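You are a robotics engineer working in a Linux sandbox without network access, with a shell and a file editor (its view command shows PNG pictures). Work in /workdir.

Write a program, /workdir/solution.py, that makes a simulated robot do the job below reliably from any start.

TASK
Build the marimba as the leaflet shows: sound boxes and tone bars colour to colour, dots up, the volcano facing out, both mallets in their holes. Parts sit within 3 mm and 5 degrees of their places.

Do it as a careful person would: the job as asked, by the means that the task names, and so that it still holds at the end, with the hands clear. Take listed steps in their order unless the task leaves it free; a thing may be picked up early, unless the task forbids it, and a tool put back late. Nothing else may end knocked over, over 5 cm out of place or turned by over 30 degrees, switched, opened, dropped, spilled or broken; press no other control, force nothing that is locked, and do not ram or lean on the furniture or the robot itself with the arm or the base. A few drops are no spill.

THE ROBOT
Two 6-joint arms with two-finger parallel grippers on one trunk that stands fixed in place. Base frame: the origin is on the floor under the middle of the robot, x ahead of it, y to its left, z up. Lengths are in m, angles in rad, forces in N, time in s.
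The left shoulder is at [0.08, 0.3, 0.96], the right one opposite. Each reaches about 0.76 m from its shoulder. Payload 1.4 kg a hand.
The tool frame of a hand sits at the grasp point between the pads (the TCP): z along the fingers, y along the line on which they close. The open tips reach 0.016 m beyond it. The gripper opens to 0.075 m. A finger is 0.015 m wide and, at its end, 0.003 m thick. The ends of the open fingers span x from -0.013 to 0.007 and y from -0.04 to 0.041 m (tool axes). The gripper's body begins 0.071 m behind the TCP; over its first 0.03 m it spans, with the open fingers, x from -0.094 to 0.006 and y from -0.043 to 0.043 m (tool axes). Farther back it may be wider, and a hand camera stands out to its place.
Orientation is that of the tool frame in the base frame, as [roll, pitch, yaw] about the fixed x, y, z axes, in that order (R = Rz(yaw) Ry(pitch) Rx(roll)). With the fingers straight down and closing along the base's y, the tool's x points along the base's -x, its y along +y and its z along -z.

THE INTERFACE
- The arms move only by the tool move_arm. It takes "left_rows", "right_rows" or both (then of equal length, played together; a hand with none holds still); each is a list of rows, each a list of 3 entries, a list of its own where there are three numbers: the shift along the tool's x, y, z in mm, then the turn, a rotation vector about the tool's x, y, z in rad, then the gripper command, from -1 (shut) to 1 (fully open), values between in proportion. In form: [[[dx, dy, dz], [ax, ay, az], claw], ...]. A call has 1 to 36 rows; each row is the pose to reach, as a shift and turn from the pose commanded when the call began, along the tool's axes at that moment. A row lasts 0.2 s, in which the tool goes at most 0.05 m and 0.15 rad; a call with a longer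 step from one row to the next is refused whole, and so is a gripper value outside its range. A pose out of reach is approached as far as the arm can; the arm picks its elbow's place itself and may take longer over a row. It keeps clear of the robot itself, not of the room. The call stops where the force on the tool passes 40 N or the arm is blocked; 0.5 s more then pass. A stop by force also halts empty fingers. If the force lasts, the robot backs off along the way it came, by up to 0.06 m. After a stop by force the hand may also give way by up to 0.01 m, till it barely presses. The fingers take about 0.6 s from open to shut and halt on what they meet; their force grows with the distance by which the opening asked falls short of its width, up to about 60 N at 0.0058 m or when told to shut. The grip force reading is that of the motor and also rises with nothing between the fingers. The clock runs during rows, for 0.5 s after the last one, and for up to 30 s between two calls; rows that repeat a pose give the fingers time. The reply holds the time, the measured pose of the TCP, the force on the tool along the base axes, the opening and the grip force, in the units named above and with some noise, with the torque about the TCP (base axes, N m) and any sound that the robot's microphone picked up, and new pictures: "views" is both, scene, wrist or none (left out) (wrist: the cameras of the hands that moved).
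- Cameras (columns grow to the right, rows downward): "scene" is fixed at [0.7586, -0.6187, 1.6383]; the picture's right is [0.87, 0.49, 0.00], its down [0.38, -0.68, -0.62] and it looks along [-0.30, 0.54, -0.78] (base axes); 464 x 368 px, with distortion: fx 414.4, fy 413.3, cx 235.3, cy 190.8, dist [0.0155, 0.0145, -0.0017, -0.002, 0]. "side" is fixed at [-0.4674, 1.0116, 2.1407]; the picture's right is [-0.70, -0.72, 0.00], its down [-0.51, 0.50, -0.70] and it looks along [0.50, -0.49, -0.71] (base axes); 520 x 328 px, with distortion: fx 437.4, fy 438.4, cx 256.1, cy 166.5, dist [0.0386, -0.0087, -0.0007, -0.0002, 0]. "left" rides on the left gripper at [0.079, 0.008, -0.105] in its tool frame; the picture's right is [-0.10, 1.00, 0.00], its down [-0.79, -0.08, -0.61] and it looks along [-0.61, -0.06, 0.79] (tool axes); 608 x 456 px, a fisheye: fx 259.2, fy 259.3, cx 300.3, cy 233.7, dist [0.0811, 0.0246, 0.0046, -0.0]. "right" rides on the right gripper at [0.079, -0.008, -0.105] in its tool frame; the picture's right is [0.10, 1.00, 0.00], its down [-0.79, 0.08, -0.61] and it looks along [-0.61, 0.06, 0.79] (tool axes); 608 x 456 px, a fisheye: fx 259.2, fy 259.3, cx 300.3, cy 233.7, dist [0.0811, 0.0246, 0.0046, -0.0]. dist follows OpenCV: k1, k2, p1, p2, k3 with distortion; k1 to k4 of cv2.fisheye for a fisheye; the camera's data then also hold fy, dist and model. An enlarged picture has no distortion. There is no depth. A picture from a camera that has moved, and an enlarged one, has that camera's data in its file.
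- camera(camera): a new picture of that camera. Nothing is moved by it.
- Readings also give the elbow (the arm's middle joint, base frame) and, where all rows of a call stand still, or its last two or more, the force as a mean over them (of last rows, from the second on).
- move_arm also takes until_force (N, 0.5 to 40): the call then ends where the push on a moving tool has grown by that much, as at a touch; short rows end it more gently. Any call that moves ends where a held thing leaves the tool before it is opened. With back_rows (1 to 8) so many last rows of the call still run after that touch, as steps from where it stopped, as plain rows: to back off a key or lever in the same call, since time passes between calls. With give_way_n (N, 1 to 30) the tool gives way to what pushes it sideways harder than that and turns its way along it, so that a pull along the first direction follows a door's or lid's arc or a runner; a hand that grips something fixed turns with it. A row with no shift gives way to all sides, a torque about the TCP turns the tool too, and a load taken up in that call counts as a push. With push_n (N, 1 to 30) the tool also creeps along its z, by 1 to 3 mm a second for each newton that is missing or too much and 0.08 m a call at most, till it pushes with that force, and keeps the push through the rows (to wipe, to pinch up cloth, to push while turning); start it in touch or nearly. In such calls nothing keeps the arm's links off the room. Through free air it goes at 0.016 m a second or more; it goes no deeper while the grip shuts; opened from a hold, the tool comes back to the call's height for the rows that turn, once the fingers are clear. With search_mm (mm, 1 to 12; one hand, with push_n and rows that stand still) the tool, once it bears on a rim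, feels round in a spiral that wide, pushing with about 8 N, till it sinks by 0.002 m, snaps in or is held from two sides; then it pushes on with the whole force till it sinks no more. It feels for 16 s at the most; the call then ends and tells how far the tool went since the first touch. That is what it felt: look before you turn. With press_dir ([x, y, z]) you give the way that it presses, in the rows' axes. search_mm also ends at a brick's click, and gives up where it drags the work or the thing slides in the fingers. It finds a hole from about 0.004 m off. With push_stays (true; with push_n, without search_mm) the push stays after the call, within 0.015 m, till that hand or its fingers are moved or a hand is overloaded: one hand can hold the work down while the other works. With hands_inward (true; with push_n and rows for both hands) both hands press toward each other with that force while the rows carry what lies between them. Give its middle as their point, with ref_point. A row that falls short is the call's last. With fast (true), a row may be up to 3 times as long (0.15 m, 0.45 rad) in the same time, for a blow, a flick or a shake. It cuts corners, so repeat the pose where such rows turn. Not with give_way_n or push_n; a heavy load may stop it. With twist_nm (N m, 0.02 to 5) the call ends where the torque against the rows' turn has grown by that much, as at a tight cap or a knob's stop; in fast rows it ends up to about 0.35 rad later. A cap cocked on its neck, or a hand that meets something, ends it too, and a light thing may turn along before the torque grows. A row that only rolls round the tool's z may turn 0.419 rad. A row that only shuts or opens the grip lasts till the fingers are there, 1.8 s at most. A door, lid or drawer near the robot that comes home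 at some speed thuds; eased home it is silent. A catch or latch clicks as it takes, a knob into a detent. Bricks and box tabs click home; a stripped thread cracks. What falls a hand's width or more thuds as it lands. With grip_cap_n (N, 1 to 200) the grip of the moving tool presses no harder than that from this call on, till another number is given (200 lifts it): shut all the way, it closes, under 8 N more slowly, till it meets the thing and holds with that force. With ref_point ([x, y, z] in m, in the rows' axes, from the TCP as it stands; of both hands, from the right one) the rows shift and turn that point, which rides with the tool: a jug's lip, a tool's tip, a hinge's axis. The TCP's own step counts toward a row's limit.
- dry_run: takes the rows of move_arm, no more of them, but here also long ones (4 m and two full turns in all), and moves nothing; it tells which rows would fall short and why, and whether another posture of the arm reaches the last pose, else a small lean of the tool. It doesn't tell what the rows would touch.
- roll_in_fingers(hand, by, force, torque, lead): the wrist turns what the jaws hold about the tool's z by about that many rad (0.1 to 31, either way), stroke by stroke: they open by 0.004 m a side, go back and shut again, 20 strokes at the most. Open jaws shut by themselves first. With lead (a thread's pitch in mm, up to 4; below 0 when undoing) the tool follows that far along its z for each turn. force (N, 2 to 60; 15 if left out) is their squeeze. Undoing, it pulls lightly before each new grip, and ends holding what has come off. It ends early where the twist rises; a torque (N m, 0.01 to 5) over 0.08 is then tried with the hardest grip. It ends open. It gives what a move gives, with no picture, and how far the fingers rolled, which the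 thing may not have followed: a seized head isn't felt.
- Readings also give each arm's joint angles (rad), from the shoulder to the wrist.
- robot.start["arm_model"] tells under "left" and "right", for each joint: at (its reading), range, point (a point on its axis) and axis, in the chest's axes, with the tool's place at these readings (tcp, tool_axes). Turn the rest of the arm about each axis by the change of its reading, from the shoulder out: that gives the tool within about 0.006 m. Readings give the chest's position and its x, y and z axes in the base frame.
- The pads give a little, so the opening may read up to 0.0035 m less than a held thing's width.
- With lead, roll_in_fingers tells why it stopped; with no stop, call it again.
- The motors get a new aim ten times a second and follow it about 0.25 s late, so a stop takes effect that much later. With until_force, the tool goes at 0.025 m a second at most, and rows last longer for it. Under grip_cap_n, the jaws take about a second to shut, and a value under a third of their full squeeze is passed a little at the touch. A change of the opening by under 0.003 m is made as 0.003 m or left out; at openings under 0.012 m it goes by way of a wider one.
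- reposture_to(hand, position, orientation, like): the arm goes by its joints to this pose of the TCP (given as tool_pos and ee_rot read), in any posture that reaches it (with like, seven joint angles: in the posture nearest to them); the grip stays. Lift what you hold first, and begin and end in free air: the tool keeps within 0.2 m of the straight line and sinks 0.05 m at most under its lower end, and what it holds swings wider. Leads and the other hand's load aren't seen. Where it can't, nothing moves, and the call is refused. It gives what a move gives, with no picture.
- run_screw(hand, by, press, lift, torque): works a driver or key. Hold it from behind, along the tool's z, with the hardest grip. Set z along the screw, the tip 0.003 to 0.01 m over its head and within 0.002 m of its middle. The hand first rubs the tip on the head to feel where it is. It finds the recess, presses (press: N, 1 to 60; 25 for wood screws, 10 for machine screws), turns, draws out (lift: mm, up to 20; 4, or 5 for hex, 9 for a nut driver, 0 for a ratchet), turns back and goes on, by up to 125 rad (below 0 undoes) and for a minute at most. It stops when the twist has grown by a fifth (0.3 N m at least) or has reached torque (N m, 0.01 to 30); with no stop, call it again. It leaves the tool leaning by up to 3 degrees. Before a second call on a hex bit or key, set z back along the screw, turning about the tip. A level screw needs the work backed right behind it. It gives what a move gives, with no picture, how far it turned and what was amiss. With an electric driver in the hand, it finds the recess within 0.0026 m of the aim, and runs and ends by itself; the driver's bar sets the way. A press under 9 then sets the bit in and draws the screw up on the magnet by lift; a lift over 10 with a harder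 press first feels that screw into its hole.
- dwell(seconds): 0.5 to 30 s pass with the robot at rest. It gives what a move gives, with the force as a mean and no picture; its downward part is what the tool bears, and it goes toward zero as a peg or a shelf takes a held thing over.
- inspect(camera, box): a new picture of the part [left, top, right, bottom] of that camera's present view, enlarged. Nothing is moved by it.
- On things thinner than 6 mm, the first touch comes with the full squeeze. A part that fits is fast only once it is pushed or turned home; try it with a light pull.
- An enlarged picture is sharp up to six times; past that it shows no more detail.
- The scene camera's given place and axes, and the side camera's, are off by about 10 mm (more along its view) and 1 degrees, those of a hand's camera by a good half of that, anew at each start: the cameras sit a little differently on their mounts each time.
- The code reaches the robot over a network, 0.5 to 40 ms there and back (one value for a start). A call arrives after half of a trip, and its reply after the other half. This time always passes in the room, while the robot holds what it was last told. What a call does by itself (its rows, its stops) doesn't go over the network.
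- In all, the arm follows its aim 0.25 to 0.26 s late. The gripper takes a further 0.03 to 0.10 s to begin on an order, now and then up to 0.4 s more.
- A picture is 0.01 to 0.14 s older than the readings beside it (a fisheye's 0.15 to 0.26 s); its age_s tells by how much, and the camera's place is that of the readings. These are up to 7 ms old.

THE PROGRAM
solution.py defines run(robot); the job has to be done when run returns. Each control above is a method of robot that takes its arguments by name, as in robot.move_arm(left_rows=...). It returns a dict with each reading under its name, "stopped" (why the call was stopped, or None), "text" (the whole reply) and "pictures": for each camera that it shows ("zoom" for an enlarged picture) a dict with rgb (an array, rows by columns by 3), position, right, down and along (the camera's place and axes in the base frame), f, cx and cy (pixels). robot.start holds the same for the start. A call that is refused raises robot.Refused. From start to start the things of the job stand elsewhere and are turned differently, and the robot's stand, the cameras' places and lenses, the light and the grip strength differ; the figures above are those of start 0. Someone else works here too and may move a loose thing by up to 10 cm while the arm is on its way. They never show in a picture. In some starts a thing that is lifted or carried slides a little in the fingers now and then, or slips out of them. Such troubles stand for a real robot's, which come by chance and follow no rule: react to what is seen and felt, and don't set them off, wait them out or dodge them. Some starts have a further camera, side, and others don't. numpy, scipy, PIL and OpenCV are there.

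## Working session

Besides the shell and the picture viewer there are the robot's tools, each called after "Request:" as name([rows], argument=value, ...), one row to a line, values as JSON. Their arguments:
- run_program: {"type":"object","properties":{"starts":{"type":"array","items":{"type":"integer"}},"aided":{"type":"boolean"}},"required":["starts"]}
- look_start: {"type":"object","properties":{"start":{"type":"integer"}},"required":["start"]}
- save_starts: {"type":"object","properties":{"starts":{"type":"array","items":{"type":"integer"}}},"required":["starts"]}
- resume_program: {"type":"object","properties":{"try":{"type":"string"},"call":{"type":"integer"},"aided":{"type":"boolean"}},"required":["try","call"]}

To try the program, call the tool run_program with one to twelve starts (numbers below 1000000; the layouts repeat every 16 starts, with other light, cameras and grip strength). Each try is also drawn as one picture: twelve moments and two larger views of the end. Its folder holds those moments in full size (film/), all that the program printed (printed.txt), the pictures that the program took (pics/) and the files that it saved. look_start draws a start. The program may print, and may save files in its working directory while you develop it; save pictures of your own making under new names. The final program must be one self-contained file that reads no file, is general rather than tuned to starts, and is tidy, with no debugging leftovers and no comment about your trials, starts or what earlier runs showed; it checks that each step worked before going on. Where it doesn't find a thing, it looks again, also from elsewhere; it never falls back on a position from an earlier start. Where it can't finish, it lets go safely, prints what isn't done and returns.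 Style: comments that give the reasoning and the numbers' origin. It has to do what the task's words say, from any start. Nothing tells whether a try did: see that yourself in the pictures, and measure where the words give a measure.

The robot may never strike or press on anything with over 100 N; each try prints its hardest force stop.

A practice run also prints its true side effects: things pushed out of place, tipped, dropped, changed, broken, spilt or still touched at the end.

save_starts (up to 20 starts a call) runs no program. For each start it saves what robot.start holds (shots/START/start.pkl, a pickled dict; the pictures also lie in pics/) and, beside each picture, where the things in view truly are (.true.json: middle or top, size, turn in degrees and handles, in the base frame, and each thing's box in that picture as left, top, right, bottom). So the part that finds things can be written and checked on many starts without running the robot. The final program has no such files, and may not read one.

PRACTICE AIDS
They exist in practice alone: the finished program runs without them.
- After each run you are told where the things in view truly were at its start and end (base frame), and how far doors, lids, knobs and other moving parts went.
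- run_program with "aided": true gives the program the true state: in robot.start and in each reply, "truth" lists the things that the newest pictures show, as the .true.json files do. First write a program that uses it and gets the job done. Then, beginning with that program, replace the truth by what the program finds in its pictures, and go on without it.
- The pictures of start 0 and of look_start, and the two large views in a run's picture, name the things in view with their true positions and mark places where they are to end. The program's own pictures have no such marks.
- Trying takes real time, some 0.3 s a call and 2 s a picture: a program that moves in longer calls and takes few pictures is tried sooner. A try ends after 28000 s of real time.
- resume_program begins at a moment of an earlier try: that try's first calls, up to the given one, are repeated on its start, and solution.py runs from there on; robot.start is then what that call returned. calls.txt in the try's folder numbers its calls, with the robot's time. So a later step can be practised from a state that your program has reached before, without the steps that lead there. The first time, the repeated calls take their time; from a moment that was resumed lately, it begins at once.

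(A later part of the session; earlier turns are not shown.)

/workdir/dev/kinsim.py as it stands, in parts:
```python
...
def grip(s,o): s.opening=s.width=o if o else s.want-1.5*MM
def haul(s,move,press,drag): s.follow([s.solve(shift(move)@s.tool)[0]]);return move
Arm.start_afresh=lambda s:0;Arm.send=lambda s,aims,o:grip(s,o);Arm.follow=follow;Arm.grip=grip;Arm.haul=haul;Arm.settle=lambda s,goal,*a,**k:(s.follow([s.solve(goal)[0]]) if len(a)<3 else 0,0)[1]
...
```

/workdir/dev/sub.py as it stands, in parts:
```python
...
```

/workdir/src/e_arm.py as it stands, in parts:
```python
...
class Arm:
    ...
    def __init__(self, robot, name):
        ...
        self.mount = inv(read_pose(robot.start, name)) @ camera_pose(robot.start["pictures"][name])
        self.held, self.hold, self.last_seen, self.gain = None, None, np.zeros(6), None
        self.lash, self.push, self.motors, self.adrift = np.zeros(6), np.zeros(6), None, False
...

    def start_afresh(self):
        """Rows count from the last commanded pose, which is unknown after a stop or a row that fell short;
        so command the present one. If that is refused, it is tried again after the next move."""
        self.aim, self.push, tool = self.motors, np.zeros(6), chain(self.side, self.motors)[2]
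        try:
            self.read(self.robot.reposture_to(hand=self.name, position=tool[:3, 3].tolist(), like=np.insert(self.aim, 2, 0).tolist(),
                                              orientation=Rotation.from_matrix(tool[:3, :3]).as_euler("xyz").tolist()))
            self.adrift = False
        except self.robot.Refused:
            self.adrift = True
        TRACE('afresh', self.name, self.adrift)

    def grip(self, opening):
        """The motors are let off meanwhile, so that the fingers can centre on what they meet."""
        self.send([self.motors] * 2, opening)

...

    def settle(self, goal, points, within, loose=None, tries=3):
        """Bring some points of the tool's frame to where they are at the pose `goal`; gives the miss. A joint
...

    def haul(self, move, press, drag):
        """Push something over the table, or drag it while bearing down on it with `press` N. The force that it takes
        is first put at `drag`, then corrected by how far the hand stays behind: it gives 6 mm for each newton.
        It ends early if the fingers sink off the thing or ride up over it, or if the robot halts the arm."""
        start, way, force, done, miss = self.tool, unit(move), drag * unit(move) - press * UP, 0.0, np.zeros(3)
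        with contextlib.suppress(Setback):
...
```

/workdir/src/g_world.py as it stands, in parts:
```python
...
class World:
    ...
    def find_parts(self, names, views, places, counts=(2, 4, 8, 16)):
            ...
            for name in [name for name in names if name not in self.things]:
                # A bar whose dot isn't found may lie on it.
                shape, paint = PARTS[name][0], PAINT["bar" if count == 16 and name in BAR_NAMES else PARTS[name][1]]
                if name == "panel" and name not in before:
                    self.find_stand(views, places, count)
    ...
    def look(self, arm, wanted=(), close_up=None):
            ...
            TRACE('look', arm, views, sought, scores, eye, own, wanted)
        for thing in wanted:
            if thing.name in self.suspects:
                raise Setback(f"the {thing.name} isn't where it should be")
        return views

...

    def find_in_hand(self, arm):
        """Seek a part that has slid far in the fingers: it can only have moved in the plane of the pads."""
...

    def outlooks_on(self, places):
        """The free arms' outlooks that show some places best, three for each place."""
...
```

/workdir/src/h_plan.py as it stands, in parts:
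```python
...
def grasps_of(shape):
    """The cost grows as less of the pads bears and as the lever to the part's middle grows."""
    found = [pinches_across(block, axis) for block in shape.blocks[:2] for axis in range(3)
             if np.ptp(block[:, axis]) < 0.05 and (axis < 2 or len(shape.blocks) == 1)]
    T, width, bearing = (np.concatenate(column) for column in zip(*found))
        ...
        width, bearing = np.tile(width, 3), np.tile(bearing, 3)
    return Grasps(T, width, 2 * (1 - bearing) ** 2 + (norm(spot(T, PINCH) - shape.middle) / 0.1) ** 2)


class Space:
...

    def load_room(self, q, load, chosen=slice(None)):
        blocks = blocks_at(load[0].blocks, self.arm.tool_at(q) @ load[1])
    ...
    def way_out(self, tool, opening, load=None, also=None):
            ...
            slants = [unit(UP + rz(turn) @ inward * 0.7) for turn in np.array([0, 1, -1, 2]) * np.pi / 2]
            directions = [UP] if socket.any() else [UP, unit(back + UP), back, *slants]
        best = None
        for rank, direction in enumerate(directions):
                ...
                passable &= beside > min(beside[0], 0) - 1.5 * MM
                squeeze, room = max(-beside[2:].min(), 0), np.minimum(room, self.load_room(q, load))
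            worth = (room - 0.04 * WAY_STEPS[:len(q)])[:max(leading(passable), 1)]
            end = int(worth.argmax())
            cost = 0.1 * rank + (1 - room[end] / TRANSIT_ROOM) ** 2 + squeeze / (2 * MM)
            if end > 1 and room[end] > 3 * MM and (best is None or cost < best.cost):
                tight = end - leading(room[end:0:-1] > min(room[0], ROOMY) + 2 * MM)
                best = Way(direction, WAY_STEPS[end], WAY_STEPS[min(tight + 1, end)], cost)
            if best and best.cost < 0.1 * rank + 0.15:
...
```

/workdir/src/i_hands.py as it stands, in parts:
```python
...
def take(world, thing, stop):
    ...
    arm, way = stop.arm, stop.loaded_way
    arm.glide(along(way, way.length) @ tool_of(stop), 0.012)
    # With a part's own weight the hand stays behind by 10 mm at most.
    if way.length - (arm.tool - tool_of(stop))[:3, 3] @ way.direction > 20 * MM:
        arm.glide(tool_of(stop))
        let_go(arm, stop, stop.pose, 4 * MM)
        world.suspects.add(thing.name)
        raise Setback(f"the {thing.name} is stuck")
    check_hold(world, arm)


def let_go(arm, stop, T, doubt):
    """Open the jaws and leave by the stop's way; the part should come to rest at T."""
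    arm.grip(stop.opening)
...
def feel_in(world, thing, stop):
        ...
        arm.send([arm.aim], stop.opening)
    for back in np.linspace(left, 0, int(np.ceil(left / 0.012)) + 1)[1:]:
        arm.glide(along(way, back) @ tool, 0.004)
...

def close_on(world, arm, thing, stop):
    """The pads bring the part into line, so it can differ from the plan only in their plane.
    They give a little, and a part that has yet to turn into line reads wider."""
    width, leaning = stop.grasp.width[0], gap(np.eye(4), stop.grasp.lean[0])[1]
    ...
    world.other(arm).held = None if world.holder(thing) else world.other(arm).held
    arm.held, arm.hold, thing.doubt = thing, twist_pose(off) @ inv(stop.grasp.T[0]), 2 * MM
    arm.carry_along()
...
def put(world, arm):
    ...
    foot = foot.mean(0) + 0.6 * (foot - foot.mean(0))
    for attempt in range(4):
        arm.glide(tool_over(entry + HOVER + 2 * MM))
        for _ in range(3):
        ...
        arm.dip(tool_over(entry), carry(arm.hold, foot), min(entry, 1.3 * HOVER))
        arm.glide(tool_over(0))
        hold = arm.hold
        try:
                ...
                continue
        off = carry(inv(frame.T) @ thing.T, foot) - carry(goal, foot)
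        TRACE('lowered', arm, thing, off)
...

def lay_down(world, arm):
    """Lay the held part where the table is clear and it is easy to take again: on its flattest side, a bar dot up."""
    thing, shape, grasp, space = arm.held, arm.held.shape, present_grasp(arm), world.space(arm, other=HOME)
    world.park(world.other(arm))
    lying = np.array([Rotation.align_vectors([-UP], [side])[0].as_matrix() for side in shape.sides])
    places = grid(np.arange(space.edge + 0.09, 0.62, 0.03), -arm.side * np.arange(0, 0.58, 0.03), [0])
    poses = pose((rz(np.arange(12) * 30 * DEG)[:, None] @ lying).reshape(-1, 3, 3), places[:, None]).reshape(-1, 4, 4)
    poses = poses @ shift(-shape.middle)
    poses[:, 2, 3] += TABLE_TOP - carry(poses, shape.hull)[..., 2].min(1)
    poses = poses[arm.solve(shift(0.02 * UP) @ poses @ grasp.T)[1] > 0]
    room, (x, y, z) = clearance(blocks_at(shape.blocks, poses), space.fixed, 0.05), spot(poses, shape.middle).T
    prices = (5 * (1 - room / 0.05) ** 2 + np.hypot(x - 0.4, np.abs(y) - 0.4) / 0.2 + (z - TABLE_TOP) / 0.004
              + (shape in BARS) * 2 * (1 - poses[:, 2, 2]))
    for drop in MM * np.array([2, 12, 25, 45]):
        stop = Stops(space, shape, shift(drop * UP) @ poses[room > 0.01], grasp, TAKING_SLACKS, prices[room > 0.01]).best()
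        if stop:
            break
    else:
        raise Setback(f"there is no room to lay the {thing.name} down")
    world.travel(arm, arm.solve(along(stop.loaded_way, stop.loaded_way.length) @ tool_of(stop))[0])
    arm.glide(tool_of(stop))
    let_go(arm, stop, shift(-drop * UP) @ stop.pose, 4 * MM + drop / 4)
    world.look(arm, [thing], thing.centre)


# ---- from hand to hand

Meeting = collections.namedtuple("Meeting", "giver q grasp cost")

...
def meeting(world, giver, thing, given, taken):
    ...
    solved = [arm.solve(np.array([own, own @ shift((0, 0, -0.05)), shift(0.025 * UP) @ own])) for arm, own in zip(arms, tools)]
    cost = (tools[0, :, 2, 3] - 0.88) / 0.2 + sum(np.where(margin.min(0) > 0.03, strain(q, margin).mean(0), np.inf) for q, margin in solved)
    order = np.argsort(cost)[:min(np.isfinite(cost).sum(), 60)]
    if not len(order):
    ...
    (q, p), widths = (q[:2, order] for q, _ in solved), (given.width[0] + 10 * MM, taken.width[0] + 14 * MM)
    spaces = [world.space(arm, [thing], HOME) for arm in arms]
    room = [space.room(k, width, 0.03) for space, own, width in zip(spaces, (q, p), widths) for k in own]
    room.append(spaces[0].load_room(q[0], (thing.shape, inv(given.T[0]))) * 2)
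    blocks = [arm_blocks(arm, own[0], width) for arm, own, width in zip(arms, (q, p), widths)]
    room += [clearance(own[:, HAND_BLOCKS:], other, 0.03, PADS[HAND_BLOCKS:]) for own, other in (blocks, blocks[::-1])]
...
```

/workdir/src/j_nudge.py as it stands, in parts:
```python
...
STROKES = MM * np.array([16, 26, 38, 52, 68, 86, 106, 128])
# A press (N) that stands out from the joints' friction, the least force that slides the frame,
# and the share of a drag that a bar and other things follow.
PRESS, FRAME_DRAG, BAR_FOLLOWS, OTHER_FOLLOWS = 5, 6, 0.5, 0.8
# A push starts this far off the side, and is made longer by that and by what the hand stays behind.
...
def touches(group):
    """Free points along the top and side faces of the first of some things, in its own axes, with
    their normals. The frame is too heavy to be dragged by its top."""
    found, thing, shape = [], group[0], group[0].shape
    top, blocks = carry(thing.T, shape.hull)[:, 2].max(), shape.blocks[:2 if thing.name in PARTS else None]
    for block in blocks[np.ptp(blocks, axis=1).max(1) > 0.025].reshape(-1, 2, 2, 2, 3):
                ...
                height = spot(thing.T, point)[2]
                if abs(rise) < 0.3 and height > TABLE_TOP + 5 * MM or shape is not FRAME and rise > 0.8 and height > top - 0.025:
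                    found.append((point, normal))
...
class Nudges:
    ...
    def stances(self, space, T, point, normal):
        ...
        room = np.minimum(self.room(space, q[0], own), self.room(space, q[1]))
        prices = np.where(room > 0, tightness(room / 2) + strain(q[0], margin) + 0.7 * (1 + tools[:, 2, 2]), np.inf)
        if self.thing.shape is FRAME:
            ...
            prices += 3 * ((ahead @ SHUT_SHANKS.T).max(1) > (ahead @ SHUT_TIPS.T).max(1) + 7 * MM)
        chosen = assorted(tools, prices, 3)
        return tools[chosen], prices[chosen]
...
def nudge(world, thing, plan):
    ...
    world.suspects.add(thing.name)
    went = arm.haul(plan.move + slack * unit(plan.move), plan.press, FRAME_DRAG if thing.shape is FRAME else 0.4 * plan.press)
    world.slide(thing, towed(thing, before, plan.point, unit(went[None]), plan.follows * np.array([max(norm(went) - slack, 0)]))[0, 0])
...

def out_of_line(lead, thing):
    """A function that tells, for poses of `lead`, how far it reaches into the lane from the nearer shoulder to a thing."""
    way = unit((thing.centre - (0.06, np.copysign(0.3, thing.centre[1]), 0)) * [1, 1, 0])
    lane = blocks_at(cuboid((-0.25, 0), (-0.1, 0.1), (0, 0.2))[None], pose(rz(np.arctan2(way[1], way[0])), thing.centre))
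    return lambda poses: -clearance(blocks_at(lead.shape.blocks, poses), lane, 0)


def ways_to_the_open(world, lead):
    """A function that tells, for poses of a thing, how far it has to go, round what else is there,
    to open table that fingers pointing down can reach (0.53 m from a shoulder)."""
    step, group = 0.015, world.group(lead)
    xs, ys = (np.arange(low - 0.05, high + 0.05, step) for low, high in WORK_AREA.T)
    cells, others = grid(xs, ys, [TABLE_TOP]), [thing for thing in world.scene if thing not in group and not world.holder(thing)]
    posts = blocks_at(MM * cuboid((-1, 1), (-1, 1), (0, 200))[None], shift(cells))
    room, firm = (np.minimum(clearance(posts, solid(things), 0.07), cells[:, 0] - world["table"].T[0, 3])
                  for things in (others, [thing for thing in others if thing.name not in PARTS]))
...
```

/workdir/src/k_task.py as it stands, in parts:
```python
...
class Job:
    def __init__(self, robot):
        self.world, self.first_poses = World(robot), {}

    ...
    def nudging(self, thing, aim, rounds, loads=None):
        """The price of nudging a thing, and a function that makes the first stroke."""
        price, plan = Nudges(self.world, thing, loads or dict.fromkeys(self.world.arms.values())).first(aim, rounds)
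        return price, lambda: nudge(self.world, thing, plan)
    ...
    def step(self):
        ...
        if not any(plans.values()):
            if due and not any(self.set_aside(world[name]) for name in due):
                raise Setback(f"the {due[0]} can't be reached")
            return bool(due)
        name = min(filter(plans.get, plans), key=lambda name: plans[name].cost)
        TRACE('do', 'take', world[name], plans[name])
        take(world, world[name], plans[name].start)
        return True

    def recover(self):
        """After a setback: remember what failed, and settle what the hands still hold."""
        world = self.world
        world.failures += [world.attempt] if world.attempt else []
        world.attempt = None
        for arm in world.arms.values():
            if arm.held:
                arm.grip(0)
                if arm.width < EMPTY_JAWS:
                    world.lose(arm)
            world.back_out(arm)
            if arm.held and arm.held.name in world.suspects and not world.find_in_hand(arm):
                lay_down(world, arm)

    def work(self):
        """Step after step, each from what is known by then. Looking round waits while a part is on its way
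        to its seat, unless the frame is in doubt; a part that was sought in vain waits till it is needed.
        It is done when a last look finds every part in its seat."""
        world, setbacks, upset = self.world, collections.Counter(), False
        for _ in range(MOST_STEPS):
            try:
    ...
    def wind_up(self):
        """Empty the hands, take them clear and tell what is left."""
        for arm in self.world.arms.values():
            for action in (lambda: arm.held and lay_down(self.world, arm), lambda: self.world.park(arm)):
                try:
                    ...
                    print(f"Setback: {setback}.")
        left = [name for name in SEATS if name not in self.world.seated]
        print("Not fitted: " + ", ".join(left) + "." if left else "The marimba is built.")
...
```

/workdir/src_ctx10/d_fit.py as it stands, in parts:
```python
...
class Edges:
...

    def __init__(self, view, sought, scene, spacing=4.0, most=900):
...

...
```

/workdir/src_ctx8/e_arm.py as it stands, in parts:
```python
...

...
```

```bash
cd /workdir; ls runs | tail -32 | tr '\n' ' '; for r in runs/01[89]_* runs/020_*; do echo "== $r"; grep END $r/log.txt | cut -d' ' -f5- | sed -E 's/\| [a-zA-Z]+ [LR][0-9.]+h* (H )*p[0-9.]+ ?/./g' | cut -c1-700; done; python - <<'E'
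import pickle
s=pickle.load(open('/workdir/runs/020_start47/ck/start.pk','rb'))
m=s['arm_model']['left'];print(type(m), m.keys() if hasattr(m,'keys') else len(m));print([j['range'] for j in m['joints']] if 'joints' in m else m)
E
```

```text
012_start7 013_start7 014_start7 015_start10 015_start11 015_start7 016_start7 017_start7 018_start19 018_start20 018_start21 018_start22 018_start23 018_start24 018_start25 018_start26 019_start16 019_start17 019_start18 019_start27 019_start28 019_start29 019_start30 019_start31 020_start32 020_start33 020_start35 020_start36 020_start44 020_start45 020_start46 020_start47 == runs/018_start19
......| drag blueB R(19,-48) | drag blueB R(-3,-128) | push blueB L(-3,-26) | drag blueB R(-1,-52) .| drag purpleB L(-2,-128) | drag purpleB L(11,-11) | drag purpleB L(-1,-38) .....| RAKE secondM L0.7 | push* redb L(-34,101) !753 | push* redb L(-33,101) !774 | push* redb L(-31,101) !797 | push* redb L(-28,102) !820 | push* redb L(-34,17) | push* redb L(-2,38) !855 | push* redb L(-68,-5) !875 | BACK .....
== runs/018_start20
...| RAKE secondM L0.7 | push* greenB L(-41,98) | push* greenB L(-29,-43) | push* greenB L(-22,47) | push* greenB L(-11,-11) | BACK !343 | greenB L5.8hh !364 | greenB L7.4hh !375 | drag greenB L(-36,13) | drag greenB L(-28,26) !408 | drag greenB L(-38,36) | drag greenB L(-21,48) !453 | drag greenB L(-15,35) !468 | drag greenB L(-15,35) !483 | drag greenB L(-15,35) !493 !493 !493 !493 !493
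== runs/018_start21
...| drag yellowB R(26,-0) | drag yellowB R(24,-10) | push rack R(38,-0) .| drag tealB L(25,-8) .| blueB R5.3h !345 | push blueB R(-18,-49) .| drag purpleB L(-8,128) | purpleB L4.6h !454 | purpleB L6.2h !464 | purpleB L6.3h !466 | purpleB L6.1h !475 | purpleB L4.7h !478 .| push rack R(65,-19) !535 .!597 !597 !597
== runs/018_start22
......| drag blueB R(1,106) !283 | push rack R(-38,0) | blueB R5.7h !302 .| push frame R(-106,6) !374 | push frame R(9,24) !396 | push frame R(-9,24) !414 | push frame L(-24,10) !435 | push frame R(-120,44) !455 | push frame R(-73,45) | push frame R(-10,24) !506 | push frame R(-10,24)
== runs/018_start23
..| yellowB R2.4 !122 | yellowB R3.6 !124 .....| drag tealB L(1,-128) | drag tealB R(1,-106) | tealB R3.4 !391 | tealB R3.9h !400 | tealB R4.0 !402 | tealB R3.5h !411 | tealB R4.6h !413 .........| push tealb L(-36,-11) | push tealb L(-34,18) | push tealb L(-49,-17) ...!943 !943
== runs/018_start24
.| redB R7.7 !105 | redB R7.9h !113 | redB R7.3 !115 | redB R3.2 !117 | redB R5.4 !124 | redB R5.6h !126 | redB R7.3h !128 | redB R6.3h !136 | redB R6.4h !138 | redB R5.2h !140 | redB R7.6h !142 ..| drag greenB L(-1,52) .........| drag yellowb L(19,48) | push yellowb L(16,1) ....| push pinkb L(-98,-40) ...| push frame L(38,1) | push frame R(2,26) !954
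== runs/018_start25
......| push frame L(38,2) | tealB L3.9h !374 | tealB L5.9h !376 | push tealB L(-39,-77) .| push frame R(-86,9) | drag blueB R(12,-127) ............!940
== runs/018_start26
.| ASIDE pinkB .| drag redB L(48,-119) !169 .| redB L6.1hh !214 ....| pinkB L3.0h !394 | pinkB L2.6h !401 | pinkB L3.1h !409 | pinkB L4.0h !418 | pinkB L4.3h !426 | pinkB L5.6hh !428 .......!669 H p0.7 ..| push blueb R(-51,9) ...!896 !896 !896
== runs/019_start16
.| redB R6.0h !97 ..!154 !158 !164 | greenB R3.6 !225 .!236 !295 !341 !387 !433 !479 !525 !571 !617
== runs/019_start17
...| drag greenB L(2,52) | drag greenB L(2,52) | drag greenB L(35,78) ...| push blueB R(-21,-126) | push blueB R(-13,-127) .!446 H H p1.0 !493 !497 !501 !505 !509 !513 !517 !521 !525
== runs/019_start18
..| push frame L(-31,-42) .| push rack R(49,18) ................
== runs/019_start27
........| RAKE secondM L0.7 | push* stand L(-41,-32) lay .| push stand L(29,43) ...| push redb L(-29,-24) .......
== runs/019_start28
..| greenB L3.1h H !134 H !140 H H p0.8 | RAKE firstM L0.7 | push* orangeB L(-22,104) | push* orangeB L(-48,71) lay .| tealB R3.0h !321 !383 !433 !483 !533 !583 !633 !683 !733
== runs/019_start29
.....| drag pinkB R(1,-68) | push blueB R(1,-26) | drag pinkB R(1,-38) .| push blueB L(9,-128) .| push frame L(9,-24) | push frame L(-44,-120) !476 | push frame L(-46,-120) !504 | push frame L(-2,-128) !523 !523 !523 !523 !523 !523 !523 !523 !523
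== runs/019_start30
..| ASIDE blueB .| drag orangeB R(0,52) !267 | drag orangeB R(0,68) !288 | drag orangeB L(0,52) !304 | drag orangeB L(0,52) | push rack R(26,-0) ...| purpleB L2.0 !491 .| push frame L(98,41) !552 | drag pinkB R(-3,-86) | push frame R(86,-1) !600 | push frame R(86,0) | pinkB R6.1h !638 | pinkB R7.0hh !666 | pinkB R7.0h !693 | pinkB R8.6h !720 | drag pinkB L(26,-28) | pinkB L2.6h H !776 H !796 H !815 H !833
== runs/019_start31
!99 !147 !195 !243 !291 !339 !387 !435
== runs/020_start32
...| drag orangeB L(1,68) | drag orangeB L(1,52) | drag orangeB L(1,106) !263 | drag orangeB L(-2,128) !290 | drag orangeB L(-1,26) | drag orangeB L(-1,52) !330 | drag orangeB L(-1,38) !349 | push orangeB L(4,26) | drag orangeB L(-35,79) ...| push purpleB R(-5,26) .| push frame L(-97,43) !614 | push frame L(-97,43) !640 | push frame L(-97,43) !663 | push frame L(-64,-22) !685 | RAKE secondM L0.7 | push* tealB L(5,86) | push* tealB L(-26,2) | push* tealB L(-7,68) | push* tealB L(-17,19) | push* tealB L(-24,-9) lay .| push frame L(3,-68) | drag stand L(-16,35) !895 | drag stand L(-16,35) !913 | push stand L(-23,-64) | push frame L(21,-47) | push stand L(-13,-85) | drag panel L(-28,62) !997 | d
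== runs/020_start33
...| drag greenB L(3,106) | greenB L7.0h !213 | greenB L6.5h !227 !287 !335 !385 !433 !481 !529 !577 !625
== runs/020_start35
......| drag purpleB L(2,128) | drag blueB R(19,-48) | drag blueB R(-2,-128) .| drag purpleB R(1,86) !481 | push purpleB L(20,48) | drag purpleB L(10,24) .| panel L4.0hh H !588 !591 !594 !597 !600 !603 !606 !609 !612
== runs/020_start36
...| RAKE secondM L0.7 | push* greenB L(-68,108) | push* greenB L(-47,-22) | push* greenB L(-2,26) lay ....| drag purpleB R(2,-106) | drag purpleB R(15,-35) .!593 H H p0.7 | push stand L(45,27) | push stand L(54,42) .| drag stand L(-38,-1) !740 | push stand L(-38,-0) !755 | drag stand L(-38,-1) !771 | push stand L(-38,-0) | push stand L(-28,-62) ...........
== runs/020_start44
| redB L2.9 !68 ...| RAKE firstM L0.7 | push* orangeB L(-22,104) | push* orangeB L(-29,43) | push* orangeB L(27,26) lay .!316 H H p0.7 ....| panel L5.5hh H !565 H H p0.5 ..........
== runs/020_start45
.....| drag pinkB R(0,-68) | drag pinkB R(-14,-35) | drag pinkB R(1,-128) !322 | drag blueB L(-1,106) | drag pinkB R(0,-38) | drag pinkB R(1,-128) | drag pinkB R(-18,-18) | drag pinkB R(0,-68) .| drag blueB L(-1,86) | push rack R(-38,-0) .| push frame R(52,0) !592 !592 !592 !592 !592 !592 !592 !592 !592
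== runs/020_start46
..| ASIDE blueB .| push rack R(26,-0) ....| drag pinkB L(1,86) !428 | push frame R(100,36) .....| push rack L(-38,0) ....| RAKE secondM L0.7 | push* pinkb L(-18,127) | push* pinkb L(-20,84) | push* pinkb L(-79,34) lay ...
== runs/020_start47
.| orangeB L1.6 !82 | orangeB L1.6 !84 | orangeB L3.3 !86 ..| push rack L(52,0) ...| drag blueB R(33,-19) .| drag tealB L(13,-50) | drag tealB R(-11,-85) !495 | drag tealB R(-11,-85) !517 | drag tealB R(-7,-52) .| push stand L(23,-12) | push stand L(14,-8) | panel L5.4hh !626 ..!702 .| orangeb R3.3h !750 ....!893 ...| pinkb L6.8h !1012 | push pinkb L(68,1) ..| secondM R0.8 !1120 !1123 p1.7 !1179 p2.9 !1217 H !1223 H !1229
<class 'dict'> dict_keys(['at', 'range', 'point', 'axis', 'slides', 'tcp', 'tool_axes'])
{'at': [-0.00035, 0.13701, 0.0, 2.07764, 0.91822, 1.54915, -0.01484], 'range': [[-2.58309, 3.01942], [-1.53589, 2.05949], [0.0, 0.0], [0.03491, 3.05433], [-1.53589, 1.53589], [0.03491, 3.10669], [-2.05949, 2.05949]], 'point': [[0.06, 0.3, -0.0409], [0.08, 0.3, 0.0], [0.08, 0.3, 0.0], [0.1161, 0.3, 0.2615], [0.348, 0.3001, 0.1625], [0.3882, 0.3001, 0.0888], [0.349, 0.2993, 0.0532]], 'axis': [[0.0, 0.0, -1.0], [-0.0003, 1.0, 0.0], [0.0, 0.0, 0.0], [-0.0003, 1.0, 0.0], [-0.0003, 1.0, 0.0], [1.0, 0.0003, 0.0087], [-0.0087, 0.0216, 0.9997]], 'slides': [False, False, False, False, False, False, False], 'tcp': [0.3061, 0.2971, -0.0782], 'tool_axes': [[-0.9999, 0.0146, -0.009], [0.0147, 0.9997, -0.0215], [0.0087, -0.0216, -0.9997]]}
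```

```bash
cd /workdir; cp -r src /tmp/src_020; PYTHONPATH=dev python - <<'E'
from sub import *
# A
sub('d','''        plain = (norm(step) < 12) | (p0 == PAINT["unknown"]) | (p1 == PAINT["unknown"])
''','''        known = (p0 != PAINT["unknown"]) & (p1 != PAINT["unknown"])
        self.faint, self.plain = ((norm(step) < 12) & known)[keep], ((norm(step) < 12) | ~known)[keep]
''')
sub('d','''        self.step, self.plain = unit(step[keep]).astype(np.float32), plain[keep]
        self.scene = scene
''','''        self.step, self.scene = unit(step[keep]).astype(np.float32), scene
''')
sub('d','''    """The points on the edges of `sought` that a view should show, with the colour step
    expected across each. `scene` is everything that can hide them or lie behind them."""''',
'''    """The points on the edges of `sought` that a view should show, with the colour step expected across each;
    it is `plain` if it is faint or unknown. `scene` is everything that can hide them or lie behind them."""''')
sub('d','& ~edges.plain\n            sums','& ~edges.faint\n            sums')
# B
cut('g','    def find_in_hand(self, arm):','    def outlooks_on','''    def has_slid(self, arm):
        """Seek a held part that fits its pictures poorly; it can only have moved in the plane of the pads.
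        Unless it fits clearly better elsewhere, just too little of it showed."""
        thing, tool, before = arm.held, arm.tool, arm.hold
        views = [self.picture(arm.name, PAST_FINGERS)] + self.close_ups(tool[:3, 3], 0.2)
        scene = [other for other in self.scene if other is not thing]
        evidence, offsets = Evidence(views, scene), np.linspace(-0.03, 0.03, 11)
        x, z, turn = grid(offsets, offsets, np.arange(-90, 91, 6) * DEG).T
        poses = tool @ shift(PINCH) @ pose(ry(turn), np.c_[x, 0 * x, z]) @ shift(-PINCH) @ arm.hold
        found = [(max(match(views, thing, self.scene)[0] + 0.12, GOOD_MATCH), before)]
        for thing.T in distinct(poses, evidence.score(thing.shape, poses, 100)[0], 4, thing.shape, 0.008):
            arm.hold = inv(tool) @ thing.T
            fit(views, [thing], self.scene, [self.leeway(thing, 5 * MM, arm)])
            found.append((match(views, thing, self.scene)[0], inv(tool) @ thing.T))
        arm.hold = max(found, key=lambda entry: entry[0])[1]
        arm.carry_along()
        TRACE('in hand', thing.name, [round(entry[0], 2) for entry in found])
        self.suspects.discard(thing.name)
        return arm.hold is not before

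''')
sub('g','''        for thing in wanted:
            if thing.name in self.suspects:
                raise Setback(f"the {thing.name} isn't where it should be")
''','''        if arm.held and arm.held.name in self.suspects and self.has_slid(arm):
            raise Setback(f"the {arm.held.name} has slid in the fingers")
        for thing in wanted:
            if thing.name in self.suspects:
                raise Setback(f"the {thing.name} isn't where it should be")
''')
cut('k','    def recover(self):','    def work(self):','''    def recover(self):
        """After a setback: remember what failed, and settle what the hands still hold.
        A part that has failed three times as it lies in the hand is laid down, to be taken anew."""
        world, attempt = self.world, self.world.attempt
        world.failures += [attempt] if attempt else []
        world.attempt = None
        for arm in world.arms.values():
            if arm.held:
                arm.mishaps += bool(attempt) and attempt[0] is arm.held
                arm.grip(0)
                if arm.width < EMPTY_JAWS:
                    world.lose(arm)
            if arm.held and arm.held.name in world.suspects:
                world.has_slid(arm)
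            world.back_out(arm)
        for arm in world.arms.values():
            if arm.held and arm.mishaps >= 3:
                lay_down(world, arm)

''')
sub('e','self.held, self.hold, self.last_seen, self.gain = None, None, np.zeros(6), None','self.held, self.hold, self.mishaps, self.last_seen, self.gain = None, None, 0, np.zeros(6), None')
sub('i','arm.held, arm.hold, thing.doubt = thing, twist_pose(off) @ inv(stop.grasp.T[0]), 2 * MM','arm.held, arm.hold, arm.mishaps, thing.doubt = thing, twist_pose(off) @ inv(stop.grasp.T[0]), 0, 2 * MM')
cut('i','''        arm.glide(tool_over(0))
        hold = arm.hold''','''        off = carry(inv(frame.T)''','''        arm.creep(tool_over(max(entry - 1.3 * HOVER, 0)), tool_over(0), 30 * MM, 12 * MM)
        check_hold(world, arm, [frame], thing.centre)
''')
sub('i','    for attempt in range(4):\n        arm.glide(tool_over(entry + HOVER','    for _ in range(4):\n        arm.glide(tool_over(entry + HOVER')
# creep
sub('e','''    def settle(self, goal, points''','''    def creep(self, start, goal, stride, lag, step=0.008):
        """Glide in strides, so as not to press on for long; gives False as soon as the hand is held back by `lag`."""
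        count = int(np.ceil(gap(start, goal)[0] / stride - 0.01))
        for T in blend(start, goal, np.linspace(0, 1, count + 1))[1:]:
            self.glide(T, step)
            TRACE('crept', (inv(T) @ self.tool)[:3, 3] * 1000)
            if gap(self.tool, T)[0] > lag:
                return False
        return True

    def settle(self, goal, points''')
cut('i','''    for back in np.linspace(left, 0''','\n\ndef close_on','''    if not arm.creep(entry, tool, 12 * MM, 7 * MM, 0.004):
        raise Setback(f"the fingers don't get round the {thing.name}")
''')
# E
cut('i','''    arm.glide(along(way, way.length) @ tool_of(stop), 0.012)''','''    check_hold(world, arm)


def let_go''','''    try:
        # With a part's own weight the hand stays behind by 10 mm at most.
        if not arm.creep(tool_of(stop), along(way, way.length) @ tool_of(stop), 55 * MM, 20 * MM, 0.012):
            raise Setback(f"the {thing.name} is stuck")
    except Setback:
        if arm.width > EMPTY_JAWS:
            arm.glide(tool_of(stop))
            let_go(arm, stop, stop.pose, 4 * MM)
            world.suspects.add(thing.name)
        raise
''')
# C
cut('i','def lay_down(world, arm):','# ---- from hand to hand','''def lay_down(world, arm):
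    """Lay the held part where the table is clear and it is easy to take again: on its flattest side, a bar dot up.
    If the hand can't get low enough for that, the part is stood on the table as it hangs in the hand, to topple."""
    thing, shape, grasp, space = arm.held, arm.held.shape, present_grasp(arm), world.space(arm, other=HOME)
    world.park(world.other(arm))
    lying = np.array([Rotation.align_vectors([-UP], [side])[0].as_matrix() for side in shape.sides])
    hanging = ry(DEG * np.arange(-60, 61, 20)) @ FINGERS_DOWN @ arm.hold[:3, :3]
    places = grid(np.arange(space.edge + 0.09, 0.62, 0.03), -arm.side * np.arange(0, 0.58, 0.03), [TABLE_TOP])
    for attitudes, drop in zip((lying, lying, lying, hanging, lying), MM * np.array([2, 12, 25, 3, 50])):
        poses = pose((rz(np.arange(12) * 30 * DEG)[:, None] @ attitudes).reshape(-1, 3, 3)) @ shift(-shape.middle)
        poses[:, 2, 3] -= carry(poses, shape.hull)[..., 2].min(1)
        poses = (shift(places)[:, None] @ poses).reshape(-1, 4, 4)
        poses = poses[arm.solve(shift(0.02 * UP) @ poses @ grasp.T)[1] > 0]
        room, (x, y, z) = clearance(blocks_at(shape.blocks, poses), space.fixed, 0.05), spot(poses, shape.middle).T
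        prices = (5 * (1 - room / 0.05) ** 2 + np.hypot(x - 0.4, np.abs(y) - 0.4) / 0.2 + (z - TABLE_TOP) / 0.004
                  + (shape in BARS) * 2 * (1 - poses[:, 2, 2]))
        stop = Stops(space, shape, shift(drop * UP) @ poses[room > 0.01], grasp, TAKING_SLACKS, prices[room > 0.01]).best()
        if stop:
            break
    else:
        raise Setback(f"there is no room to lay the {thing.name} down")
    world.travel(arm, arm.solve(along(stop.loaded_way, stop.loaded_way.length) @ tool_of(stop))[0])
    arm.glide(tool_of(stop))
    let_go(arm, stop, shift(-drop * UP) @ stop.pose, 4 * MM + drop / 4)
    world.look(arm, [thing], thing.centre)


''')
cut('k','''        for arm in self.world.arms.values():
            for action in (lambda''','''        left = [name''','''        for _ in range(4):
            try:
                self.recover()
                for arm in sorted(self.world.arms.values(), key=lambda arm: not arm.held):
                    if arm.held:
                        lay_down(self.world, arm)
                    self.world.park(arm)
                break
            except Setback as setback:
                print(f"Setback: {setback}.")
''')
# D, F
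sub('h','np.ptp(block[:, axis]) < 0.05 and','np.ptp(block[:, axis]) < 0.065 and')
sub('h','''    """The cost grows as less of the pads bears and as the lever to the part's middle grows."""''','''    """The cost grows as less of the pads bears and as the lever to the part's middle grows.
    A mallet is best held from above: a level hand sags, which jams the stick in its hole."""''')
sub('h','''    return Grasps(T, width, 2 * (1 - bearing) ** 2 + (norm(spot(T, PINCH) - shape.middle) / 0.1) ** 2)''',
'''    return Grasps(T, width, 2 * (1 - bearing) ** 2 + (norm(spot(T, PINCH) - shape.middle) / 0.1) ** 2
                  + (shape is MALLET) * 1.5 * np.minimum(1 + T[:, 2, 2], 1))''')
sub('g','''                # A bar whose dot isn't found may lie on it.
                shape, paint = PARTS[name][0], PAINT["bar" if count == 16 and name in BAR_NAMES else PARTS[name][1]]
''','''                shape, paint = PARTS[name][0], PAINT[PARTS[name][1]]
                if count == 16 and name not in BOX_NAMES:       # it may lie on the paint that gives it away
                    paint = np.bincount(shape.skin_paints).argmax()
''')
# N
cut('e','    def start_afresh(self):','    def grip(self','''    def start_afresh(self):
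        """Rows count from the last commanded pose, which is unknown after a stop or a row that fell short; so command
        the present one, less what a joint has been forced past its end. If that is refused, it is tried after the next move."""
        ends = np.array(self.robot.start["arm_model"][self.name]["range"])[[0, 1, 3, 4, 5, 6]]
        self.aim, self.push, aim = self.motors, np.zeros(6), np.clip(self.motors, ends[:, 0] + 0.01, ends[:, 1] - 0.01)
        tool = chain(self.side, aim)[2]
        try:
            self.read(self.robot.reposture_to(hand=self.name, position=tool[:3, 3].tolist(), like=np.insert(aim, 2, 0).tolist(),
                                              orientation=Rotation.from_matrix(tool[:3, :3]).as_euler("xyz").tolist()))
            self.aim, self.adrift = aim, False
        except self.robot.Refused:
            self.adrift = True
        TRACE('afresh', self.name, self.adrift)

''')
# H
sub('e','''    def haul(self, move, press, drag):
        """Push something over the table, or drag it while bearing down on it with `press` N. The force that it takes
        is first put at `drag`, then corrected by how far the hand stays behind: it gives 6 mm for each newton.''','''    def haul(self, move, press):
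        """Push something over the table, or drag it while bearing down on it with `press` N, of which it takes 0.4 to slide.
        The force is corrected by how far the hand stays behind: it gives 6 mm for each newton.''')
sub('e','unit(move), drag * unit(move) - press * UP, 0.0','unit(move), press * (0.4 * unit(move) - UP), 0.0')
sub('j',', plan.press, FRAME_DRAG if thing.shape is FRAME else 0.4 * plan.press)',', plan.press)')
sub('j','''# A press (N) that stands out from the joints' friction, the least force that slides the frame,
# and the share of a drag that a bar and other things follow.
PRESS, FRAME_DRAG, BAR_FOLLOWS, OTHER_FOLLOWS = 5, 6, 0.5, 0.8''','''# A press (N) that stands out from the joints' friction, and the share of a drag that a bar and other parts follow.
PRESS, BAR_FOLLOWS, OTHER_FOLLOWS = 5, 0.5, 0.8''')
cut('j','''        prices = np.where(room > 0, tightness(room / 2) + strain(q[0], margin)''','''        chosen = assorted(tools, prices, 3)''','''        # A leaning hand drags poorly: its soft wrist gives, and the tip skates.
        lean = (0.7 if norm(side) > 0.8 else 10) * (1 + tools[:, 2, 2])
        prices = np.where((room > 0) & (lean < 3.5), tightness(room / 2) + strain(q[0], margin) + lean, np.inf)
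        if self.thing.shape is FRAME:
            # Against that much weight a finger whose flank leads its tip rides up, too.
            ahead = -side @ tools[:, :3, :3]
            prices[(ahead @ SHUT_SHANKS.T).max(1) > (ahead @ SHUT_TIPS.T).max(1) + 7 * MM] = np.inf
''')
# J
sub('j','''    """Free points along the top and side faces of the first of some things, in its own axes, with
    their normals. The frame is too heavy to be dragged by its top."""
    found, thing, shape = [], group[0], group[0].shape
''','''    """Free points along the side faces of the first of some things, in its own axes, with their normals.
    A part that lies on the table can also be dragged by its top."""
    found, thing, shape = [], group[0], group[0].shape
    draggable = thing.name in PARTS and thing.centre[2] < LYING
''')
sub('j','or shape is not FRAME and rise > 0.8','or draggable and rise > 0.8')
# I
cut('j','def out_of_line(lead, thing):','def ways_to_the_open','''def out_of_line(lead, thing):
    """A function that tells, for poses of `lead`, how far it reaches into the lane from the nearer shoulder to a thing:
    a blend of how far it is from leaving it to one side, and from leaving it toward the robot."""
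    way = thing.centre - (0.06, np.copysign(0.3, thing.centre[1]), 0)
    lane = inv(pose(rz(np.arctan2(way[1], way[0])), thing.centre))

    def overlap(poses):
        x, y, _ = np.moveaxis(carry(lane @ poses, lead.shape.hull), -1, 0)
        aside, ahead = np.maximum(0.1 + np.minimum(y.max(1), -y.min(1)), MM), np.maximum(0.25 + x.max(1), MM)
        return 2 * aside * ahead / (aside + ahead)

    return overlap


''')
sub('k','self.world, self.first_poses = World(robot), {}','self.world, self.first_poses, self.effort = World(robot), {}, 1')
sub('k','.first(aim, rounds)','.first(aim, rounds * self.effort)')
sub('k','''            if due and not any(self.set_aside(world[name]) for name in due):
                raise Setback''','''            if due and not any(self.set_aside(world[name]) for name in due):
                # It is looked at again, and the search for nudges goes deeper.
                self.effort = min(self.effort + 1, 4)
                world.suspects.add(due[0])
                raise Setback''')
sub('k','''        TRACE('do', 'take', world[name], plans[name])
''','''        TRACE('do', 'take', world[name], plans[name])
        self.effort = 1
''')
# K
sub('h','''            directions = [UP] if socket.any() else [UP, unit(back + UP), back, *slants]
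''','''            directions = [UP] if socket.any() else [UP, unit(back + UP), back, *slants, unit((1.5, 0, 1))]
''')
sub('h','''                squeeze, room = max(-beside[2:].min(), 0), np.minimum(room, self.load_room(q, load))
''','''                squeeze, room = max(-beside[2:].min(), 0), np.minimum(room, self.load_room(q, load))
''')
sub('h','''            cost = 0.1 * rank + (1 - room[end] / TRANSIT_ROOM) ** 2 + squeeze / (2 * MM)
''','''            cost = 0.1 * rank + (1 - room[end] / TRANSIT_ROOM) ** 2 + squeeze / (2 * MM)
            if load:
                cost += self.peril(spot(tool @ load[1], load[0].middle) + np.outer(WAY_STEPS[:end + 1], direction)).max()
''')
sub('h','''    def load_room(self, q, load, chosen''','''    def peril(self, centres):
        """A price for holding parts with these middles so near the edge that they would bounce off the table if they slipped."""
        height = centres[..., 2] - LYING
        return 1.5 * np.clip((self.edge + 0.02 + 0.5 * np.minimum(height, 0.12) - centres[..., 0]) / 0.05, 0, 1) * np.clip(height / 0.05, 0, 1)

    def load_room(self, q, load, chosen''')
sub('i','''    cost = (tools[0, :, 2, 3] - 0.88) / 0.2 + sum(np.where(margin.min(0) > 0.03, strain(q, margin).mean(0), np.inf) for q, margin in solved)
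''','''    spaces = [world.space(arm, [thing], HOME) for arm in arms]
    cost = ((tools[0, :, 2, 3] - 0.88) / 0.2 + spaces[0].peril(spot(tools[0] @ inv(given.T[0]), thing.shape.middle))
            + sum(np.where(margin.min(0) > 0.03, strain(q, margin).mean(0), np.inf) for q, margin in solved))
''')
sub('i','''    spaces = [world.space(arm, [thing], HOME) for arm in arms]
    room = [space.room''','''    room = [space.room''')
E
sed -i 's/^def haul(s,move,press,drag):/def haul(s,move,press):/' dev/kinsim.py; sed -i "s/if bad>4 or \"can't be reached\" in str(e): break/if bad>4: break/" dev/kinsim.py; grep -n "find_in_hand\|FRAME_DRAG" -r src dev/dbg.py; head -30 dev/d2.py; cat dev/build.py
```

```text
from lib import *
import lib
def world_from(s,pics=True):
    st,rec=survey(s)
    class Rb: start=st
    w=World(Rb);return w,[w.put_arms(View(r['pic'],r['cam'],r['arms'])) for r in rec if pics]
def report(w,s):
    t=truth(s);f=t['marimba frame'];F=pose(rz(f['yaw']*DEG),(*f['centre'][:2],.74))@shift((-.011,.002,0));G=F@inv(w['frame'].T);bad=[]
    for n,th in w.things.items():
        b=t.get(n.replace(' bar',' dotted tone bar').replace(' box',' sound box'))
        if b:
            T=G@th.T;e=norm(T[:3,3]-b['centre'])*1000;tl=np.degrees(np.arccos(np.clip(T[2,2],-1,1)))
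            if e>5 or abs(tl-b['tilt'])>3.5: bad.append(f'{n} {e:.1f} tilt {tl:.0f}/{b["tilt"]}')
    d=gap(F,w['frame'].T)
    return f"gauge {d[0]*1000:.0f}mm {d[1]/DEG:.1f}deg edge {w['table'].T[0,3]-w['frame'].T[0,3]:.3f} missing {[n for n in list(PARTS)+['rack','leaflet','stand'] if n not in w.things]} {bad}"
def dump(w,s,views): pickle.dump(({n:t.T for n,t in w.things.items()},{n:(a.errors,a.doubt) for n,a in w.arms.items()},w.gains,{v.f*1e6+v.raw[::50,::50].sum():v.T for v in views}),open(f'/workdir/data/w{s}.pkl','wb'))
SH=dict(frame=FRAME,rack=RACK,table=TABLE,leaflet=LEAFLET,stand=STAND,trunk=TRUNK,**{n:p[0] for n,p in PARTS.items()})
def restore(s,pics=True):
    T,E,G,V=pickle.load(open(f'/workdir/data/w{s}.pkl','rb'));w,views=world_from(s,pics);w.gains=G;keep=[]
    for n,a in w.arms.items(): a.errors,a.doubt=E[n]
    w.things={n:Thing(n,SH[n],t) for n,t in T.items()}
    for v in views:
        k=v.f*1e6+v.raw[::50,::50].sum()
        if k in V:
            w.put_arms(v);X=V[k]@inv(v.T);v.T=V[k];v.balance(G[v.camera]);keep.append(v)
            for r in v.riders: r.T=X@r.T
    return w,keep
def crops(w,views,names,n=4,size=300,grow=.03):
    rows=[]
    for name in names:
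import sys,glob,os
# usage: build.py LETTERS [extra files]
parts=[open(f).read().rstrip() for f in sorted(glob.glob('/workdir/src/*.py')) if sys.argv[1]=='all' or os.path.basename(f)[0] in sys.argv[1]]
parts+=[open(f).read().rstrip() for f in sys.argv[2:]]
open('/workdir/solution.py','w').write('\n\n\n'.join(parts)+'\n')
```

```bash
cd /workdir; PYTHONPATH=dev python - <<'E'
from sub import *
sub('h','''            if load:
                cost += self.peril(''','''            if load and not socket.any():
                cost += self.peril(''')
sub('i','''    except Setback:
        if arm.width > EMPTY_JAWS:
            arm.glide(tool_of(stop))''','''    except Setback:
        arm.grip(0)
        if arm.width > EMPTY_JAWS:
            arm.glide(tool_of(stop))''')
E
cd dev; export OMP_NUM_THREADS=1; (python kinsim.py 13 1 2 9 4 11 5 7 > /tmp/k1.txt 2>&1 &); (python kinsim.py 0 14 15 3 12 6 8 10 > /tmp/k2.txt 2>&1 &); sleep 560; cat /tmp/k1.txt /tmp/k2.txt
```

```text
L13 seated 19 176s sim 1022s .| orangeB R4.7 H p0.6 ...[13.0] [inf] [9.0] | drag pinkB R(1,-68) [13.0] [inf] [5.6] | drag pinkB R(2,-128) | pinkB R5.7 H H p0.4 [13.0] [inf] [8.1,13.8,12.3,5.6,14.1] | push rack R(-38,-1) | blueB L4.0 H p0.3 [inf] [inf,inf,inf,30.6] | push frame L(-42,-121) [inf] [inf,36.0,inf,29.8] | push frame R(-30,-124) [inf] [inf,14.3,40.1,inf] | RAKE firstM L1.0 [7.3] | push* purpleB L(14,85) [5.5] | push* purpleB L(-127,-12) lay .[10.6] | push stand L(-2,-86) [7.9] | push stand L(35,123) .[10.5] | push stand L(-33,-18) [5.0] | push stand L(-33,19) ..[4.9] | push redb L(-52,3) .[3.0] | push orangeb R(-52,-0) .| tealb L4.0 H p0.8 ..[4.1] | push blueb R(-121,-41) .| firstM L5.8 H p0.2 .
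L1 seated 19 183s sim 872s | redB R6.9 H H p0.8 ..[16.3] [15.6,inf,inf,10.5,38.9] | push rack L(36,12) | greenB L5.2 H p0.6 ..[8.4] | push blueB R(-21,-126) [4.4] | push blueB R(-21,-126) .[30.7] [30.7,inf,inf,inf,16.4] | push frame R(106,-3) .........[inf] [inf,41.0,inf,29.7] | push frame L(-50,-118) [10.4] | push tealb L(-77,37) [4.2] | push tealb L(-37,10) ...
L2 seated 19 115s sim 924s | yellowB R5.0 H H p0.9 | greenB R5.1 H H p0.9 [7.2] | push frame L(-29,-81) | redB R7.0 H H p2.7 [34.0] [34.0,40.5,40.5,inf,29.8] | push frame L(114,-57) [5.0] | push frame R(-96,85) [34.0] [34.0,40.5,40.5,9.6,29.7] | push rack R(49,-17) | orangeB L5.5 H p1.1 ....| panel L4.6 H H p0.6 .| orangeb R4.9 H H p0.7 ........
L0 seated 19 148s sim 997s .| redB R8.5 H p1.9 | greenB L4.3 H H p0.4 [9.4] | drag orangeB L(1,86) [5.2] | drag orangeB L(1,128) | orangeB L4.4 H H p0.4 ..[inf] [2.8] | push purpleB R(-5,26) .[inf] [inf,39.9,inf,22.8] | push frame L(-2,-128) [inf] [inf,10.5,inf,18.8] | RAKE secondM L1.0 [3.5] | push* tealB L(4,68) lay .[31.6] [31.6,17.4,inf,inf] | RAKE secondM L1.9 [9.5] | push* stand L(-67,11) lay | panel L4.8 H p1.2 [5.5] | push stand L(44,-27) ...[3.6] | push redb L(-51,-7) .......
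L14 seated 19 229s sim 979s .| yellowB R6.6 H H p0.4 | ASIDE blueB | greenB L5.5 H p0.9 [13.3] [13.3,31.4,31.6,8.5,30.9] | push rack L(26,-0) | orangeB R4.8 H p0.6 | tealB R4.3 H p0.3 .[32.6] [28.6] [32.6,9.8,11.0,inf,14.0] | RAKE secondM L1.0 [2.8] | push* purpleB L(1,68) [inf] lay .[28.6] [20.4,inf,inf,inf,15.6] | push frame R(86,-1) | pinkB R5.0 H H p0.4 ........[inf] [inf,16.2,inf,29.6] | RAKE secondM L1.0 [9.1] | push* pinkb L(-17,127) [3.7] | push* pinkb L(-67,-9) lay ...
```

```bash
cat /tmp/k1.txt /tmp/k2.txt | grep -v '^L13\|^L1 \|^L2 \|^L0 \|^L14'; pgrep -af kinsim
```

```text
L9 seated 19 119s sim 873s | redB R4.3 H p0.4 ..| greenB R6.1 H p0.5 | purpleB L6.2 H H p1.0 | pinkB L6.6 H H p0.8 [28.7] [inf] [18.7,41.7,41.7,inf,13.4] | push frame L(68,-0) .[inf] [inf,inf,39.6,19.8] | push frame R(-84,16) | blueB R7.9 H H p0.3 ...........
L4 seated 19 70s sim 1019s | redB R4.8 H !!the right arm has no clear way p3.2 !!the right arm has no clear way H H p0.3 | orangeB L5.1 H p1.0 | yellowB L6.1 H H p0.4 [inf] [inf,16.9,inf,29.1] | RAKE secondM L1.0 [9.7] | push* greenB L(-67,109) [5.8] | push* greenB L(-4,-16) lay | greenB L5.4 H H p0.4 | tealB R5.5 H H p0.6 ..[10.4] | drag purpleB L(2,-128) [6.1] | drag purpleB R(2,-86) | purpleB R4.6 p1.9 [10.6] | push stand L(65,-110) .[12.7] | push stand L(12,51) [9.4] | push stand L(-66,55) [3.8] | push stand L(-31,-22) ....| tealb L3.3 p2.1 .....
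L11 seated 19 51s sim 853s | redB R5.5 H p0.4 .| yellowB R4.4 H p0.7 .| tealB R4.7 H H p1.0 | blueB R5.6 H p0.9 ..[12.1] [11.9,12.7,inf,inf] | push stand L(45,51) .[11.5] | push stand L(-14,-67) ...[3.7] | push redb L(-49,-17) .......
L5 seated 19 124s sim 801s ...[30.3] [30.3,inf,inf,inf,29.0] | push frame L(36,-12) [30.3] [30.3,inf,inf,inf] | drag yellowB L(27,-27) [inf] [inf,inf,inf,9.5,29.2] | push rack R(38,-0) | yellowB L4.6 p1.2 .[8.7] | drag tealB L(36,-12) | tealB L5.1 H p0.6 [3.3] | drag purpleB L(26,2) .[19.0] [19.6,39.6,39.6,11.1] | push rack L(83,-24) .[3.5] | push rack R(-78,37) ........[3.0] | push purpleb R(38,-6) ...
L7 seated 19 53s sim 662s .......[14.2] [11.0,40.2,38.2,5.7,11.1] | push rack R(-36,13) .......| purpleb R4.1 H p0.8 .[9.9] | push tealb L(4,68) [6.1] | push tealb L(-97,42) ...
L15 seated 19 190s sim 892s ...[inf] [inf,inf,inf,12.3,30.5] | push rack L(52,-0) | greenB L5.6 H p0.6 | purpleB L7.1 H H p0.4 .[11.9] | drag tealB L(-6,-52) [8.3] | drag tealB R(-9,-85) [5.2] | drag tealB R(14,-50) .[6.9] | drag blueB R(33,-18) .[3.9] | push stand L(23,-12) | panel L4.6 H H p0.2 ......| purpleb R5.8 H p0.7 [24.8] [24.8,inf,inf,inf] | drag pinkb L(19,-65) [24.6] [24.6,inf,inf,inf,29.5] | drag pinkb L(25,46) | pinkb L6.6 H p0.7 ..
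L3 seated 19 114s sim 856s | redB R7.3 H p0.4 .| yellowB R4.7 H p0.3 | greenB L5.8 H H p0.3 .| pinkB L3.2 p2.7 [14.7] [13.2] [11.5,38.4,24.0,5.3,14.2] | push rack R(-68,1) .| purpleB L4.4 H p0.5 | panel L3.8 H H p0.2 ...[34.4] [21.6,20.4,inf,29.3] | RAKE secondM L1.0 [13.3] | push* redb L(-6,38) [11.2] | push* redb L(-106,7) lay .......
L12 seated 19 60s sim 823s .| yellowB R4.1 H p0.4 .[inf] [inf,13.0,17.9,29.5] | RAKE firstM L1.0 [6.0] | push* orangeB L(-23,103) [3.3] | push* orangeB L(3,38) lay ..............| firstM L4.5 H p0.2 .
L6 seated 19 131s sim 806s ..| yellowB R4.6 H p0.9 .| purpleB R5.1 p2.0 .[30.3] [15.4] [19.1,36.4,15.0,18.5] | RAKE secondM R1.0 [8.0] | push* tealB R(-46,-119) [3.1] | push* tealB R(3,-106) [27.8] | push* blueB R(10,106) [30.1] | push* blueB R(22,14) [33.3] | push* blueB R(11,11) [inf] lay .[33.2] [15.9,41.3,inf,17.6,12.2] | push frame L(64,23) .[10.3] | push stand L(-6,-25) [8.0] | push stand L(-51,-7) .[4.7] | push stand L(57,38) ..........
L8 seated 19 26s sim 735s ...[9.5] | drag greenB L(0,68) | greenB L4.7 H p0.8 ..| purpleB L4.0 H p0.3 .....[8.0] | drag yellowb L(20,48) | yellowb L8.8 H p0.3 ...[5.1] | push pinkb L(-99,-39) ...
L10 seated 19 27s sim 821s .| greenB L4.5 H p0.5 | redB L4.6 H H p0.3 | ASIDE pinkB ..| blueB R4.0 H p0.7 | purpleB R7.2 H p1.0 .[5.8] | push stand L(-29,-24) ........[3.0] | push blueb R(-51,9) ...
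```

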